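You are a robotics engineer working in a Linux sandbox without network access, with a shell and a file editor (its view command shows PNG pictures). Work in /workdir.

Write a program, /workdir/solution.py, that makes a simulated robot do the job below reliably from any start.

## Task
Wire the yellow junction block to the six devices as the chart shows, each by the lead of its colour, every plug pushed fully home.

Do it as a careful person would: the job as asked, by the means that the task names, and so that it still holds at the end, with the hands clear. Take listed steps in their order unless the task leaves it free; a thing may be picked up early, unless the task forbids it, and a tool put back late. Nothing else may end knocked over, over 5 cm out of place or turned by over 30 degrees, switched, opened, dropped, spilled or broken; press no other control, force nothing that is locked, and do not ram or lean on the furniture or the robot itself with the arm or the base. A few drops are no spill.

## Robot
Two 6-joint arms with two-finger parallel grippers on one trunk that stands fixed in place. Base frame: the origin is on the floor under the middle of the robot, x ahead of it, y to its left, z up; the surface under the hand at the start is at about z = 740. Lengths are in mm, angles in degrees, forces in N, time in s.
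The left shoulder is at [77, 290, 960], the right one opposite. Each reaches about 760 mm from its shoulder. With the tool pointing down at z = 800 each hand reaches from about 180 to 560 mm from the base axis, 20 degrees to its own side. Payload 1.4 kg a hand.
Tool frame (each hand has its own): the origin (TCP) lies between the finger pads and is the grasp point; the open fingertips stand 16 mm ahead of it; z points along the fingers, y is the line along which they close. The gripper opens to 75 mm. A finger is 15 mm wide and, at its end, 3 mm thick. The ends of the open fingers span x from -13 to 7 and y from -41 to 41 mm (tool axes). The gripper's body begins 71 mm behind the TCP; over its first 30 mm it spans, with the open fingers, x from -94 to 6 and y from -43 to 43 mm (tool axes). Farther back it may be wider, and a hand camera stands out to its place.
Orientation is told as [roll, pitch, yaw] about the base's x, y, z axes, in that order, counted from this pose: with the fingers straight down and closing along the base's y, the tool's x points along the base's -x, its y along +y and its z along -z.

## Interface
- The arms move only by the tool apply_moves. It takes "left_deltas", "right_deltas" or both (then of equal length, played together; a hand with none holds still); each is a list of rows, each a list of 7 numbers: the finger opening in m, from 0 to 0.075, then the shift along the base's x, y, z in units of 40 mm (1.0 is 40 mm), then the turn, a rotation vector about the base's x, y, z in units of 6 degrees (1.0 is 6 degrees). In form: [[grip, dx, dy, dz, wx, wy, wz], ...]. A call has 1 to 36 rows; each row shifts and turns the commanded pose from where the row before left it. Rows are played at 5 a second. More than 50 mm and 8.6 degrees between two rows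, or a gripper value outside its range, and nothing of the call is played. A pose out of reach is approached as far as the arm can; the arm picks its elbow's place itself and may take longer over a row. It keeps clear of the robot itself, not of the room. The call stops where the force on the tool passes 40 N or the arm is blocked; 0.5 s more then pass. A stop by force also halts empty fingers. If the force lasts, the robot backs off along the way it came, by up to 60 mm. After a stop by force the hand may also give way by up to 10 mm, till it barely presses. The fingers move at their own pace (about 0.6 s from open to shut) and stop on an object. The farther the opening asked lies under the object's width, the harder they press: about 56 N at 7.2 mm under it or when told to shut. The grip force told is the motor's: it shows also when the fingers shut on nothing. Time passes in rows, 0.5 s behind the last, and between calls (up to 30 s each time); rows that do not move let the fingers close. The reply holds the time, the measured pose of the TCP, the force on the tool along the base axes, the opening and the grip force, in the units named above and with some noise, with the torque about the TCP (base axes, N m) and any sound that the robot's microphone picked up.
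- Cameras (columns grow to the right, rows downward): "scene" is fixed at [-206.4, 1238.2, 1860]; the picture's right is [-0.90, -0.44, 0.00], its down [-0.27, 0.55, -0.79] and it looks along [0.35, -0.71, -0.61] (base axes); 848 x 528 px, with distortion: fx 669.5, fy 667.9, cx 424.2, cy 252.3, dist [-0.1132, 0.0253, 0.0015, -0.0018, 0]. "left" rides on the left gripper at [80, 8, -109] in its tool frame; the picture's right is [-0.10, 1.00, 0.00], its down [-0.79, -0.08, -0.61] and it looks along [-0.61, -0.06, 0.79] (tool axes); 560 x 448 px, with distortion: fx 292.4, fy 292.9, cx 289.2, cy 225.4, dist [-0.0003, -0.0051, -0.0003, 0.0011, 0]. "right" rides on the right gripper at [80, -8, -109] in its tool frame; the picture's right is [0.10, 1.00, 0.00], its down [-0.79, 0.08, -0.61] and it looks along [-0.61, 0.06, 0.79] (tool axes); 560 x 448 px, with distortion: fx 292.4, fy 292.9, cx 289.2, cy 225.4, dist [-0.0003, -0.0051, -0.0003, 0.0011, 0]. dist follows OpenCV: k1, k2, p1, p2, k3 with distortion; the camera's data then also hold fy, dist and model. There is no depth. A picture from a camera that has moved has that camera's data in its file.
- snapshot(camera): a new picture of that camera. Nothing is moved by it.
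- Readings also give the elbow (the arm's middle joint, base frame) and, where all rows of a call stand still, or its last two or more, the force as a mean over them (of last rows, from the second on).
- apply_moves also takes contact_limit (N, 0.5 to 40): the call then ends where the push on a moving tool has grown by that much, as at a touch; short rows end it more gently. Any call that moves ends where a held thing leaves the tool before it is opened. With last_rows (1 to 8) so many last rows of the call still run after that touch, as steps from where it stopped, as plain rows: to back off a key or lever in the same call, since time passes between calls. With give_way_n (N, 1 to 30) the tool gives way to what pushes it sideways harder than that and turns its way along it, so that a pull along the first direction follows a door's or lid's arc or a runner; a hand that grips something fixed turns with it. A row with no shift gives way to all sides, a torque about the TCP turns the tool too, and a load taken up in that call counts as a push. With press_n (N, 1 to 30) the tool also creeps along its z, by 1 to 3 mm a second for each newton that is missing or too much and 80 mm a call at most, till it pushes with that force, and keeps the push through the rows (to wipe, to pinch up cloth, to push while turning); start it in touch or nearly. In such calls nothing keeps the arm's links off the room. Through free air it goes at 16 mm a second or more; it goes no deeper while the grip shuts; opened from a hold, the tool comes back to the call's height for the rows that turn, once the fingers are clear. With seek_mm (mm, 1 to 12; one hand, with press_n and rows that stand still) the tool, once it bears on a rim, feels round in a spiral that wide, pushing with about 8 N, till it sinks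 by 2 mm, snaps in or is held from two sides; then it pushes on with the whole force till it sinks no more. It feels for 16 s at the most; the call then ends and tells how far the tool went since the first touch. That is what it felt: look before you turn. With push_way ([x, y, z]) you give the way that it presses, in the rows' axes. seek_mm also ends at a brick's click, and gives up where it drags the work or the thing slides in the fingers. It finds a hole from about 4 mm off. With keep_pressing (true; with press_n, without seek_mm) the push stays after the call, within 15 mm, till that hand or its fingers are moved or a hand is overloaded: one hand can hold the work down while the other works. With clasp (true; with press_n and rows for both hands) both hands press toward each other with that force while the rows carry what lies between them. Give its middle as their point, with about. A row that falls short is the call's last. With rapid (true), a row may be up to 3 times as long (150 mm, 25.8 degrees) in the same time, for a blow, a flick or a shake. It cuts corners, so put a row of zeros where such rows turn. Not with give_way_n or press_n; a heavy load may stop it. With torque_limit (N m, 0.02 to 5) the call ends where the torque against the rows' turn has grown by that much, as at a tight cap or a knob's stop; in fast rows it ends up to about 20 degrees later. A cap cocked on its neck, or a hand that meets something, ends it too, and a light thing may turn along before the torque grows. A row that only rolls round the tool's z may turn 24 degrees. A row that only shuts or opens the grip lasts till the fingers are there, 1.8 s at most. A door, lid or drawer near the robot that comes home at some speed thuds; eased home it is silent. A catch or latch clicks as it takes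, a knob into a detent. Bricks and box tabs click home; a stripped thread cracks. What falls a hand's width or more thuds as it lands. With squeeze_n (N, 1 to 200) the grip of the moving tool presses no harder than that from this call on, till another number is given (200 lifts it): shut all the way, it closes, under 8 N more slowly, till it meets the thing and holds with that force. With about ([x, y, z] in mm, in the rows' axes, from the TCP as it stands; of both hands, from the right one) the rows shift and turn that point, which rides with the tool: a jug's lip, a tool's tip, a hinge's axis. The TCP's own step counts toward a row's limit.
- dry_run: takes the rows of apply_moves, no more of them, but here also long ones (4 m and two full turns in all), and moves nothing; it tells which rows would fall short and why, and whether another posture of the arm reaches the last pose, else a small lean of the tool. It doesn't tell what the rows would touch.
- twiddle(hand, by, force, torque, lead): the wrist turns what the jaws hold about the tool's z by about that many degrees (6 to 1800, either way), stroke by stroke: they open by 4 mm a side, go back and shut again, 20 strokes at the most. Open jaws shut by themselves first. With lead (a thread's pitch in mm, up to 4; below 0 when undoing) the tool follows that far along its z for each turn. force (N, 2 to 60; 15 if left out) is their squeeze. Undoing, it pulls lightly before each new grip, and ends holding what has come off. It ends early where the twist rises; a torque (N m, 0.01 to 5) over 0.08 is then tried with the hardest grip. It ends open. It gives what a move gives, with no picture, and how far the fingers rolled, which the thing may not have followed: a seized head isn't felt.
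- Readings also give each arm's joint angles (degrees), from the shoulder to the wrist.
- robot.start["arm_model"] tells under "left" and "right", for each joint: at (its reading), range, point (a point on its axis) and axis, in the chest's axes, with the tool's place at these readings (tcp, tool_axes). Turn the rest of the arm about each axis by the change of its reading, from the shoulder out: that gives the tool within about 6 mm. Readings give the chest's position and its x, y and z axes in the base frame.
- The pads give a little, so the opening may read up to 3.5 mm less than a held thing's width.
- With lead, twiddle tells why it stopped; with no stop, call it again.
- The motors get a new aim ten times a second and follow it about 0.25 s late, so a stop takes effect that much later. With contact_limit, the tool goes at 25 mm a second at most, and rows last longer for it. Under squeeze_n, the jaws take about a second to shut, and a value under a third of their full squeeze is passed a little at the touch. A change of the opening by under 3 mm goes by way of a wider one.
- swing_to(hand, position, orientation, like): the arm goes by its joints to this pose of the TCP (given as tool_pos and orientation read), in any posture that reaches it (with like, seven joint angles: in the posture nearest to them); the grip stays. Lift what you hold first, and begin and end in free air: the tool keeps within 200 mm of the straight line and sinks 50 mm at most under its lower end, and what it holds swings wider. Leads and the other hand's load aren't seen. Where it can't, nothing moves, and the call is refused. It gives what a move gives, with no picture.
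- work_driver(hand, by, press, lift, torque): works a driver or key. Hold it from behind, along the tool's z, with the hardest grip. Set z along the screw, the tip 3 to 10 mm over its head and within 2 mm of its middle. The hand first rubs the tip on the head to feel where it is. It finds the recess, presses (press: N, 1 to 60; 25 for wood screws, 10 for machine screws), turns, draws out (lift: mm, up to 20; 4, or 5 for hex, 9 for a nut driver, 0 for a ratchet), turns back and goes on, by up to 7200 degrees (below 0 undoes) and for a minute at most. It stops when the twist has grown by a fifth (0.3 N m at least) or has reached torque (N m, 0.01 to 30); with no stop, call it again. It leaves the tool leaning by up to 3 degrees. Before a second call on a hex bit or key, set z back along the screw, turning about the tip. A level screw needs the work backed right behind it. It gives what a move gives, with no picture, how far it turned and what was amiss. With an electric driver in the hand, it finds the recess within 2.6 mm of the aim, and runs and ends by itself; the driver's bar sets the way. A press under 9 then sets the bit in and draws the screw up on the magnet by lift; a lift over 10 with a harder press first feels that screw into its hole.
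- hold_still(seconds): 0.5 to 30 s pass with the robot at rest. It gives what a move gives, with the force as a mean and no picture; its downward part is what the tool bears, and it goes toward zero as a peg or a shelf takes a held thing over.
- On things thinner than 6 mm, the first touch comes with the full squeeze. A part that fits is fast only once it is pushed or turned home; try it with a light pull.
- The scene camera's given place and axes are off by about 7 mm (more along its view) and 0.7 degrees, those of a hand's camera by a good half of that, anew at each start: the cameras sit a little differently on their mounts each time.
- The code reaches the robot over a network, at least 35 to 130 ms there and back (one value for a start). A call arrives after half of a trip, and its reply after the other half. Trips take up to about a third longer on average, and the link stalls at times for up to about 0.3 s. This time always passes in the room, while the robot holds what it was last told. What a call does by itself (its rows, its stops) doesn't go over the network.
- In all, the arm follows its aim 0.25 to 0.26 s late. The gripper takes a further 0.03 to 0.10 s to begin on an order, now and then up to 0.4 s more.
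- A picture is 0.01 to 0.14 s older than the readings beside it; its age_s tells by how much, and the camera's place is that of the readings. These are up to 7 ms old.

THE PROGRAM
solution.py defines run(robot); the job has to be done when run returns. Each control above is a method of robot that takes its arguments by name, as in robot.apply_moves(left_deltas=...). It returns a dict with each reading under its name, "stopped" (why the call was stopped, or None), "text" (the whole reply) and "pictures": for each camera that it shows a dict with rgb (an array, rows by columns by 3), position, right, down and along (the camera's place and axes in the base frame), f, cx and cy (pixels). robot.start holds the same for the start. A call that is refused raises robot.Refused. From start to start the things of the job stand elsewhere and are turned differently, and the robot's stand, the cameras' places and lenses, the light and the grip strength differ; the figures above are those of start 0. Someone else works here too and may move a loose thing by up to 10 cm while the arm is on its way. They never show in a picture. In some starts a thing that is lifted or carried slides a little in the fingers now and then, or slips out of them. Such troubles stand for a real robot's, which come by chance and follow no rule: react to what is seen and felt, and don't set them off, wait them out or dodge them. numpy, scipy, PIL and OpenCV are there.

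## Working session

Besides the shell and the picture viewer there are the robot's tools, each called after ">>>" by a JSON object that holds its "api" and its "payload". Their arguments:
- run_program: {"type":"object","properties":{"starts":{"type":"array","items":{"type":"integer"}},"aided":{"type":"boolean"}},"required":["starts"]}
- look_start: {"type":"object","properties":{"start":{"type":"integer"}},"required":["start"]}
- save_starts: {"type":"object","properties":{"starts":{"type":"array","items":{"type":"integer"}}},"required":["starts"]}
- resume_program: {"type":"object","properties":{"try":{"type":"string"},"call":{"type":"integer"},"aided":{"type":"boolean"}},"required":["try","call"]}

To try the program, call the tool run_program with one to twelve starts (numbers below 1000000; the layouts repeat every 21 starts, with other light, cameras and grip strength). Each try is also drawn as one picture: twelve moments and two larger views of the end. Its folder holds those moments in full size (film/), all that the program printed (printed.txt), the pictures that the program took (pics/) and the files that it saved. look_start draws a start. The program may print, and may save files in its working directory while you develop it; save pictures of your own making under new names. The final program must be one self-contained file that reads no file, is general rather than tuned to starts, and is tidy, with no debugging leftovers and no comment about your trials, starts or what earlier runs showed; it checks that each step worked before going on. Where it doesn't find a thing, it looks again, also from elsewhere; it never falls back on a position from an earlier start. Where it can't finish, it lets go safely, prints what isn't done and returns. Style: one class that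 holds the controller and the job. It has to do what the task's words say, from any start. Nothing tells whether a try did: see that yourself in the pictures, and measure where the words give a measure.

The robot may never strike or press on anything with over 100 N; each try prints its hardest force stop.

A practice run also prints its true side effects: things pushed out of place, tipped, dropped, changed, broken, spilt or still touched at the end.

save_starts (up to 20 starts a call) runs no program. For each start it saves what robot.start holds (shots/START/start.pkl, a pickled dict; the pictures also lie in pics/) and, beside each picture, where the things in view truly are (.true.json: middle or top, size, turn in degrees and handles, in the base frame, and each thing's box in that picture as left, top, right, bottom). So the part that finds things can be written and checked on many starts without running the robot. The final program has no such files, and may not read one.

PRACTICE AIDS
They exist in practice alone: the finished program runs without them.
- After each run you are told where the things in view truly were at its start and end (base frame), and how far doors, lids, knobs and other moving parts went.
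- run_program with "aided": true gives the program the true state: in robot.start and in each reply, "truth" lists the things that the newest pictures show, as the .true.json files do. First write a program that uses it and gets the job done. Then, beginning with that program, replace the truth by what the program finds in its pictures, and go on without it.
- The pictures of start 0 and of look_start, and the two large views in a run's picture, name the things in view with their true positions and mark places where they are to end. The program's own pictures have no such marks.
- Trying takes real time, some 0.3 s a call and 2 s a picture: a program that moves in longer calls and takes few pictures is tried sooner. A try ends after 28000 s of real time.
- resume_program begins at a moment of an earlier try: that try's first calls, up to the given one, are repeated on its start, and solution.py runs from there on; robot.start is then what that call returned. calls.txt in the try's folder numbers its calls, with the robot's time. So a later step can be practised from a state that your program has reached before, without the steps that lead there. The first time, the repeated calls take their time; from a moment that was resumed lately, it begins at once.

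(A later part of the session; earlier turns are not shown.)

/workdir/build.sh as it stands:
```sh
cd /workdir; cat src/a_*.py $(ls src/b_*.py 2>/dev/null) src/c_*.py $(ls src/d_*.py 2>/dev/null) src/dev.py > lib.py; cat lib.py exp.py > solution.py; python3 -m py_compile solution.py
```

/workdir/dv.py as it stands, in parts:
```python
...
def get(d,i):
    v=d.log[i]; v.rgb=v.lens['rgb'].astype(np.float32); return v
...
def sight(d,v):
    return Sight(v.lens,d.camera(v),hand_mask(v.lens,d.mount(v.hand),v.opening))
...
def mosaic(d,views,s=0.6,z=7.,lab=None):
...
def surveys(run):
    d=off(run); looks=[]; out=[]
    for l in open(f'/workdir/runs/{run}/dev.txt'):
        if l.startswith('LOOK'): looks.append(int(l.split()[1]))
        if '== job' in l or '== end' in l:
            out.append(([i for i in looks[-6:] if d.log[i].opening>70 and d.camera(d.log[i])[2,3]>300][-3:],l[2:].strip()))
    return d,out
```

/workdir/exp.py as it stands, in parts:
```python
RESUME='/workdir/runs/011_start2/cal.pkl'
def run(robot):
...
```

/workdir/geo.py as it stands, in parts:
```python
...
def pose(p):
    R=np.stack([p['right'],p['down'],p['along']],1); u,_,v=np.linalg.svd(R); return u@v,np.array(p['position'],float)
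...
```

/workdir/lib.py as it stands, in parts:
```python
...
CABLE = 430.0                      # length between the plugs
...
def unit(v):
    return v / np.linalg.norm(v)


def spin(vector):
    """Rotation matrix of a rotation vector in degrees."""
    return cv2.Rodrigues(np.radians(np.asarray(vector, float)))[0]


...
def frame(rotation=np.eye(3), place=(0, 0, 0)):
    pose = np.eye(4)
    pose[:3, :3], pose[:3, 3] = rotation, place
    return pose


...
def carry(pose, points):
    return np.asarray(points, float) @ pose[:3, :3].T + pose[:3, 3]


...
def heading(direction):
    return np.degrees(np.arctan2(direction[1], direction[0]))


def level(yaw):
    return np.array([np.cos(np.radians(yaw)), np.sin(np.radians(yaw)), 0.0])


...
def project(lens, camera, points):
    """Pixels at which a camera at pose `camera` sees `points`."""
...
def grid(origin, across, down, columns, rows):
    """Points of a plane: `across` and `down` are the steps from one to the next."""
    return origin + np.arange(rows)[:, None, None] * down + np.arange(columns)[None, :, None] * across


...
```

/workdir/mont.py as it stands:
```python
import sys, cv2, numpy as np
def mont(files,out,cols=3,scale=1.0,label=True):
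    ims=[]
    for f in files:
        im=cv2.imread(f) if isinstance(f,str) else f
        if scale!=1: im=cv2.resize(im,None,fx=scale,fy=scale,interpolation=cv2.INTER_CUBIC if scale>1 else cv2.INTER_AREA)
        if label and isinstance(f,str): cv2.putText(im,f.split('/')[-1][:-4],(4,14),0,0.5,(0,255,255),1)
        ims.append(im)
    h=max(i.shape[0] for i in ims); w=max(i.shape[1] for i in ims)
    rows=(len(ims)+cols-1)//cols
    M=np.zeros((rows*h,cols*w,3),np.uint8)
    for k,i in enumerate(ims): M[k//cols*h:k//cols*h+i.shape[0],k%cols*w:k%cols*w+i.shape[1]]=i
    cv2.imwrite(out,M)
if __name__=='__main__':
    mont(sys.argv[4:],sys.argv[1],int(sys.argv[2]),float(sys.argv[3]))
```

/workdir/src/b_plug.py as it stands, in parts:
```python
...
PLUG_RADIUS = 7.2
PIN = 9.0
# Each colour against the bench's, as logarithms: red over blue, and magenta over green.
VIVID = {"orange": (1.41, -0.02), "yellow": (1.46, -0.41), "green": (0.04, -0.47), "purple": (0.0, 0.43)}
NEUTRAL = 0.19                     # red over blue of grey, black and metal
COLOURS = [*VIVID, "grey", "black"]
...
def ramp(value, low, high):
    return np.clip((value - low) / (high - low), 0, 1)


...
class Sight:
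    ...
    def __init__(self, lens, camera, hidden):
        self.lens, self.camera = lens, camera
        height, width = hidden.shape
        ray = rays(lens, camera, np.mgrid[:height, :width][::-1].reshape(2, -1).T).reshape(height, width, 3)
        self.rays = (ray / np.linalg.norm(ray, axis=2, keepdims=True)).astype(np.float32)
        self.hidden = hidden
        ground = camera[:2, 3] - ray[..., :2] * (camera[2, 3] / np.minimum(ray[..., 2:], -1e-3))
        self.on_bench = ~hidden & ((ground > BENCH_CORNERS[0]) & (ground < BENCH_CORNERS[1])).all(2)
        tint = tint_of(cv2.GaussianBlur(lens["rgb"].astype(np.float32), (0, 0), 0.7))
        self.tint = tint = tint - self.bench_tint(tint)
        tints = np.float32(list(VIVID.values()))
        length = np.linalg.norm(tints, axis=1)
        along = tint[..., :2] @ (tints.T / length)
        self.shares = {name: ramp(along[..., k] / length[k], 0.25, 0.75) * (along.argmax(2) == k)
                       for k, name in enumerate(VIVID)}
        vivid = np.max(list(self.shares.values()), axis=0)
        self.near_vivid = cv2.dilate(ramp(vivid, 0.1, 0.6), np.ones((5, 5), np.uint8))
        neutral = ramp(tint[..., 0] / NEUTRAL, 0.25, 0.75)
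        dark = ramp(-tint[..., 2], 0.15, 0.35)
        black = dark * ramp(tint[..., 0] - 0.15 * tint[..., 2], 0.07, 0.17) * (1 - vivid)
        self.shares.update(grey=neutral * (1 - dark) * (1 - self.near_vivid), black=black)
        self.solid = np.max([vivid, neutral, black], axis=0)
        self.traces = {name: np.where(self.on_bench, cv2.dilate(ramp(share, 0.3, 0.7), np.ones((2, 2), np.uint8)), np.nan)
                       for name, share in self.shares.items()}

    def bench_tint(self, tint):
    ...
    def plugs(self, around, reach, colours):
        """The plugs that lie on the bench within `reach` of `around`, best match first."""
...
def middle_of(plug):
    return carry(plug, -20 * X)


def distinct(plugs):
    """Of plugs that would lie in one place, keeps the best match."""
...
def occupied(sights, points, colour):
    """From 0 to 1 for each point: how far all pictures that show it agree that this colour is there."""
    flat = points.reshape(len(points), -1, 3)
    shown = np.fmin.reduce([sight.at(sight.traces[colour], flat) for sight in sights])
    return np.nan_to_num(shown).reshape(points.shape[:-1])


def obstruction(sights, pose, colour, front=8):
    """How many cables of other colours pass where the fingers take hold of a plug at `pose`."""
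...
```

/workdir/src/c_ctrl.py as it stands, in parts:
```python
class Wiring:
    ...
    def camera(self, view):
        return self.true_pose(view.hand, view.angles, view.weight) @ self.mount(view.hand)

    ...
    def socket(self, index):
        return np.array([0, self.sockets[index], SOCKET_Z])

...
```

View /workdir/tmp/a.png

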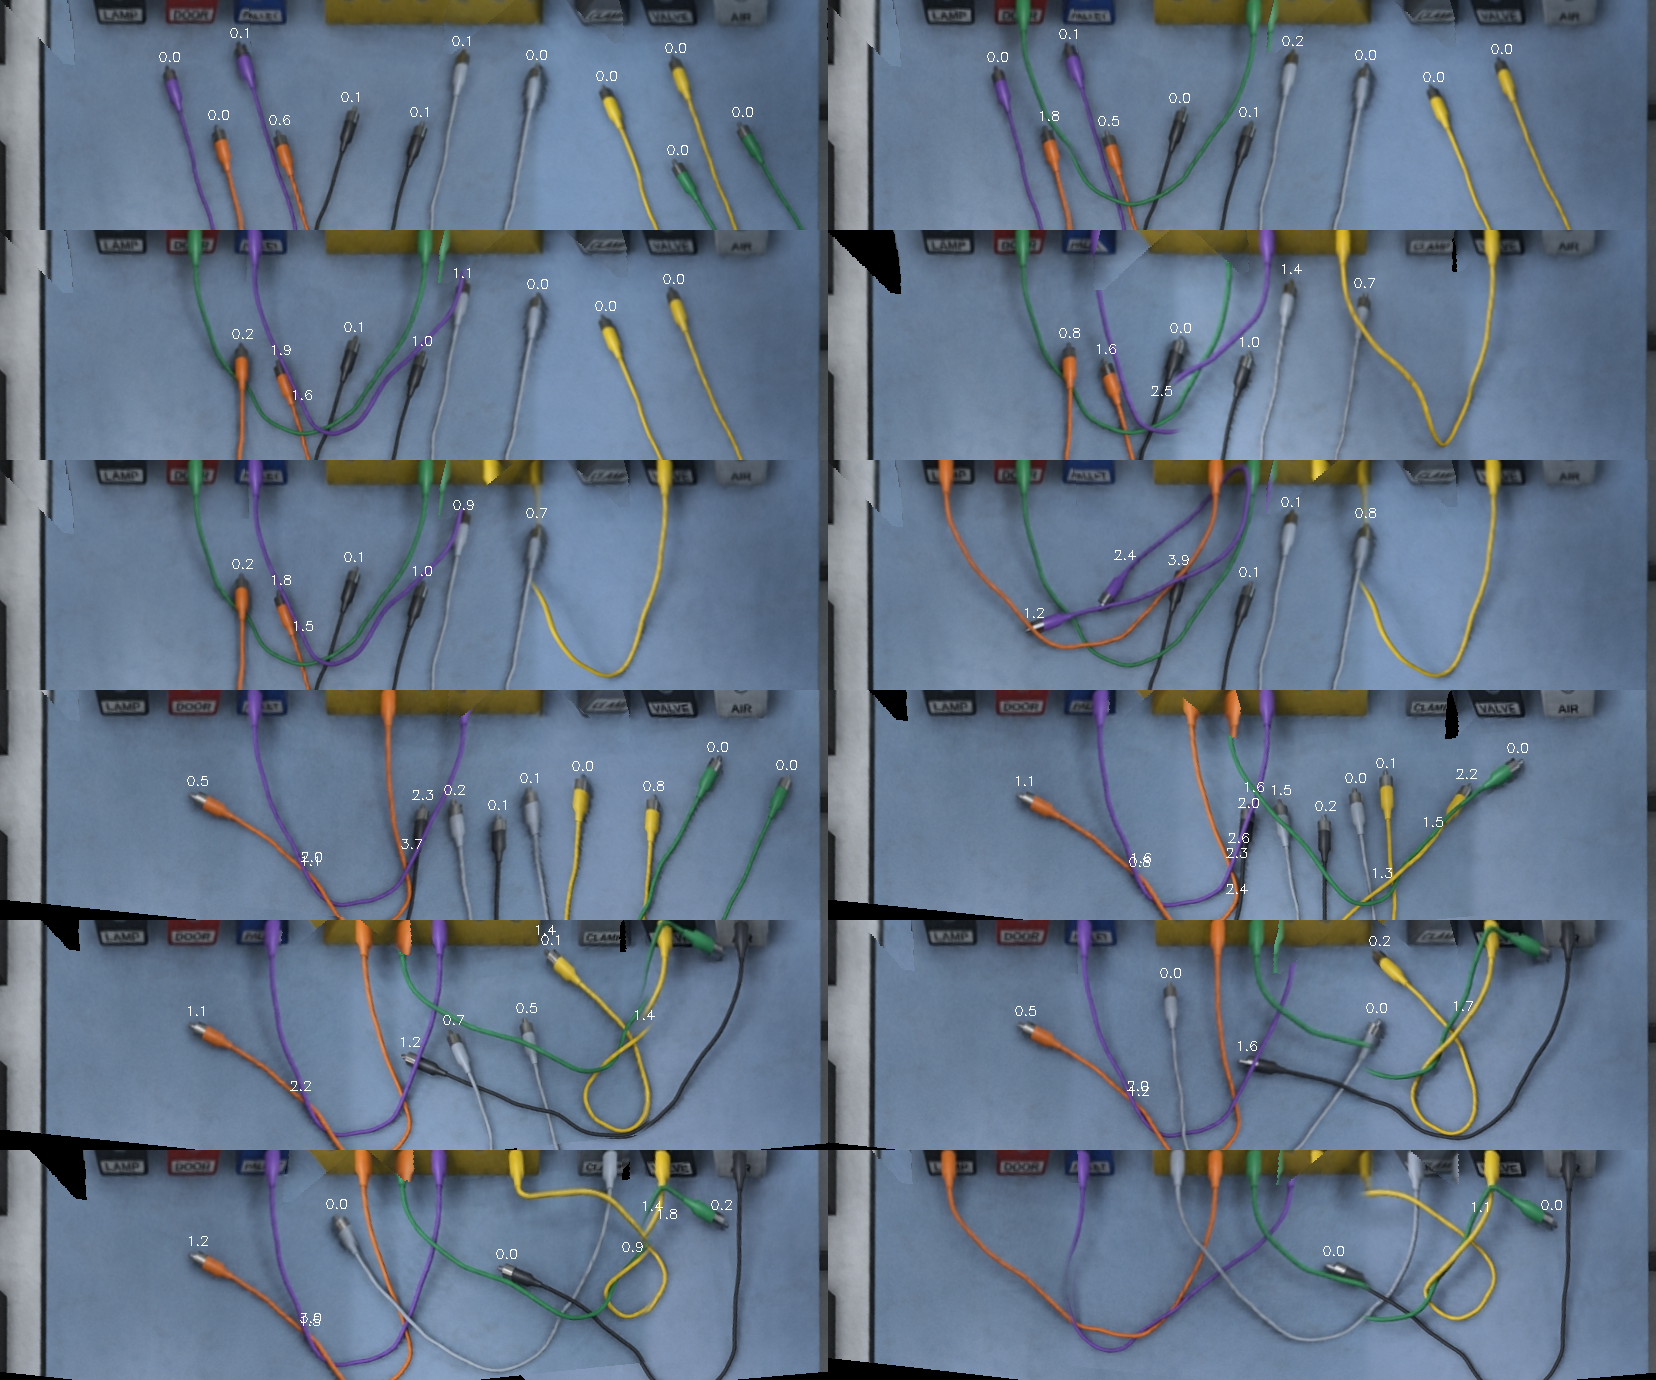

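```bash
cd /workdir && cat > t9.py <<'E'
from dv import *
d,sv=surveys('011_start9'); idx=sv[6][0]; S=[sight(d,get(d,i)) for i in idx]
p=distinct([p for x in S for p in x.plugs(np.array([-110,245]),40,['orange'])])[0]
ims=[]
for x in S:
    c=project(x.lens,x.camera,middle_of(p.pose)).round().astype(int)
    if not(30<c[0]<530): continue
    w=np.s_[c[1]-30:c[1]+30,c[0]-30:c[0]+30]
    ims+= [cv2.resize(a,None,fx=4,fy=4,interpolation=cv2.INTER_NEAREST) for a in [x.lens['rgb'][w][...,::-1]]+[np.dstack([np.nan_to_num(x.traces[n][w])*255]*3).astype(np.uint8) for n in ('orange','yellow','grey','black','purple')]]
    print(x.tint[c[1],c[0]], x.camera[:3,3])
mont(ims,'tmp/a.png',6)
E
python3 t9.py
```

```text
[1.333771   0.0277384  0.04301929] [-289.28112009  300.3876598   339.30857416]
```

View /workdir/tmp/a.png

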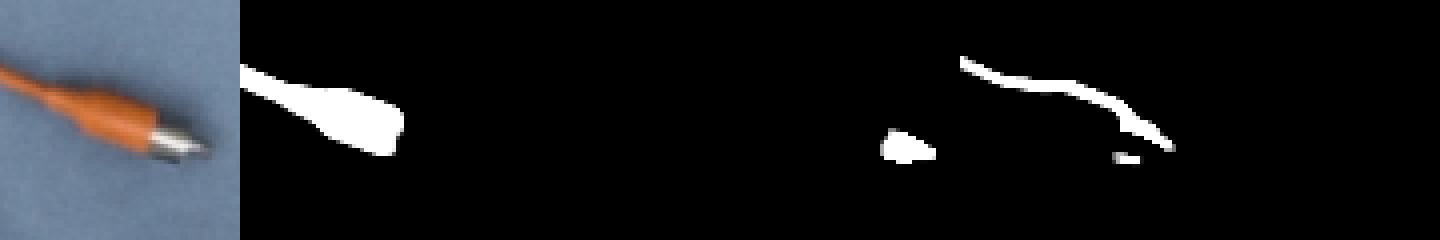

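```bash
cd /workdir && python3 - <<'E'
p='src/b_plug.py'; s=open(p).read()
s=s.replace('''        self.traces = {name: np.where(self.on_bench, cv2.dilate(ramp(share, 0.3, 0.7), np.ones((2, 2), np.uint8)), np.nan)
                       for name, share in self.shares.items()}
''','''        sure = {**self.shares, "black": black * ramp(-tint[..., 2], 0.25, 0.45) * (1 - self.near_vivid)}
        self.traces = {name: np.where(self.on_bench, ramp(cv2.GaussianBlur(share, (0, 0), 0.8), 0.15, 0.45), np.nan)
                       for name, share in sure.items()}
''')
s+='''

def trace(sights, start, colour):
    """Poses, STRIDE apart, along the cable behind a plug at pose `start`; each points back toward the plug."""
    place, yaw, poses = carry(start, -45 * X), heading(start[:3, 0]), []
    turns, climbs, ahead = np.linspace(-36, 36, 13), np.array([-0.5, -0.25, 0, 0.25]), np.arange(4, 28, 3)
    while len(poses) * STRIDE < CABLE - 30:
        ways = np.array([[climb * Z - level(yaw + turn) for climb in climbs] for turn in turns])
        points = place + ways[:, :, None] * ahead[:, None]
        points[..., 2] = np.maximum(points[..., 2], 3)
        support = np.average(occupied(sights, points, colour), axis=2, weights=1 / (ahead + 6))
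        score = support - 0.1 * (turns[:, None] / 36) ** 2 - 0.1 * climbs
        turn, climb = np.unravel_index(score.argmax(), score.shape)
        if support[turn, climb] < 0.25:
            break
        place, yaw = place + STRIDE * unit(ways[turn, climb]), yaw + turns[turn]
        place[2] = max(place[2], 3)
        poses.append(frame(spin(yaw * Z), place))
    return poses
'''
s=s.replace("PIN = 9.0\n","PIN = 9.0\nSTRIDE = 8.0                       # between the points of a traced cable\n")
open(p,'w').write(s)
E
sh build.sh; cat > t9.py <<'E'
from dv import *
import time
ims=[]; s=0.9
C=dict(orange=(0,140,255),yellow=(0,255,255),green=(0,255,0),purple=(255,0,255),grey=(255,255,255),black=(0,0,255))
for run,ks in (('013_start2',(0,4,9,10,12)),('011_start9',(4,8,12)),('011_start2',(8,14))):
  d,sv=surveys(run)
  for k in ks:
    idx=sv[k][0]; S=[sight(d,get(d,i)) for i in idx]
    found=distinct([p for x in S for p in x.plugs(np.array([-170,x.camera[1,3]]),240,COLOURS) if p.match>.88 and middle_of(p.pose)[0]<-22])
    im=mosaic(d,[d.log[i] for i in idx],s,lab=f'{run} {k}'); t=time.time()
    def dots(P,c):
        for q in P: cv2.circle(im,(int((480-q[1,3])*s),int((20-q[0,3])*s)),1+int(q[2,3]>12),C[c],-1)
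    for p in found:
        o=obstruction(S,p.pose,p.colour); m=p.pose[:3,3]
        cv2.putText(im,f'{o:.1f}',(int((480-m[1])*s)-10,int((20-m[0])*s)-12),0,.45,(255,255,255),1)
        dots(trace(S,p.pose,p.colour),p.colour)
    out=[]
    for j in np.argsort(d.sockets)[::-1]:
        pts=d.socket(j)+grid(np.array([-56,-3,0]),1.5*Y,2*X,5,8)+np.array([-3,0,3])[:,None,None,None]*Z
        v=occupied(S,pts,d.wanted[j]).max((0,2)).mean(); out.append(round(float(v),1))
        if v>.5: dots(trace(S,frame(place=d.socket(j)),d.wanted[j]),d.wanted[j])
    print(run,k,out)
    ims.append(im[:260])
print(time.time()-t)
mont(ims,'tmp/a.png',2)
E
python3 t9.py
```

```text
013_start2 0 [0.0, 0.0, 0.0, 0.0, 0.0, 0.0, 0.0, 0.0, 0.0, 0.0, 0.0, 0.0]
013_start2 4 [0.0, 1.0, 1.0, 0.0, 0.0, 1.0, 1.0, 0.0, 0.0, 0.0, 0.0, 0.0]
013_start2 9 [1.0, 1.0, 0.0, 0.0, 1.0, 0.0, 0.0, 0.0, 1.0, 0.0, 1.0, 0.0]
013_start2 10 [1.0, 1.0, 0.0, 0.0, 1.0, 0.0, 0.0, 1.0, 1.0, 0.0, 1.0, 0.0]
013_start2 12 [1.0, 1.0, 0.0, 0.0, 1.0, 0.0, 0.0, 0.9, 1.0, 1.0, 1.0, 1.0]
011_start9 4 [0.0, 0.0, 1.0, 0.0, 1.0, 1.0, 1.0, 0.0, 0.0, 0.0, 0.0, 0.0]
011_start9 8 [0.0, 0.0, 1.0, 0.0, 1.0, 1.0, 1.0, 0.0, 0.0, 0.0, 1.0, 1.0]
011_start9 12 [1.0, 0.0, 1.0, 1.0, 1.0, 1.0, 1.0, 0.0, 0.9, 0.4, 0.7, 1.0]
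011_start2 8 [0.0, 0.0, 0.0, 1.0, 0.0, 1.0, 1.0, 0.0, 1.0, 1.0, 0.0, 0.0]
011_start2 14 [0.0, 0.0, 0.0, 1.0, 0.0, 1.0, 1.0, 0.0, 0.5, 0.8, 0.0, 1.0]
0.1501913070678711
```

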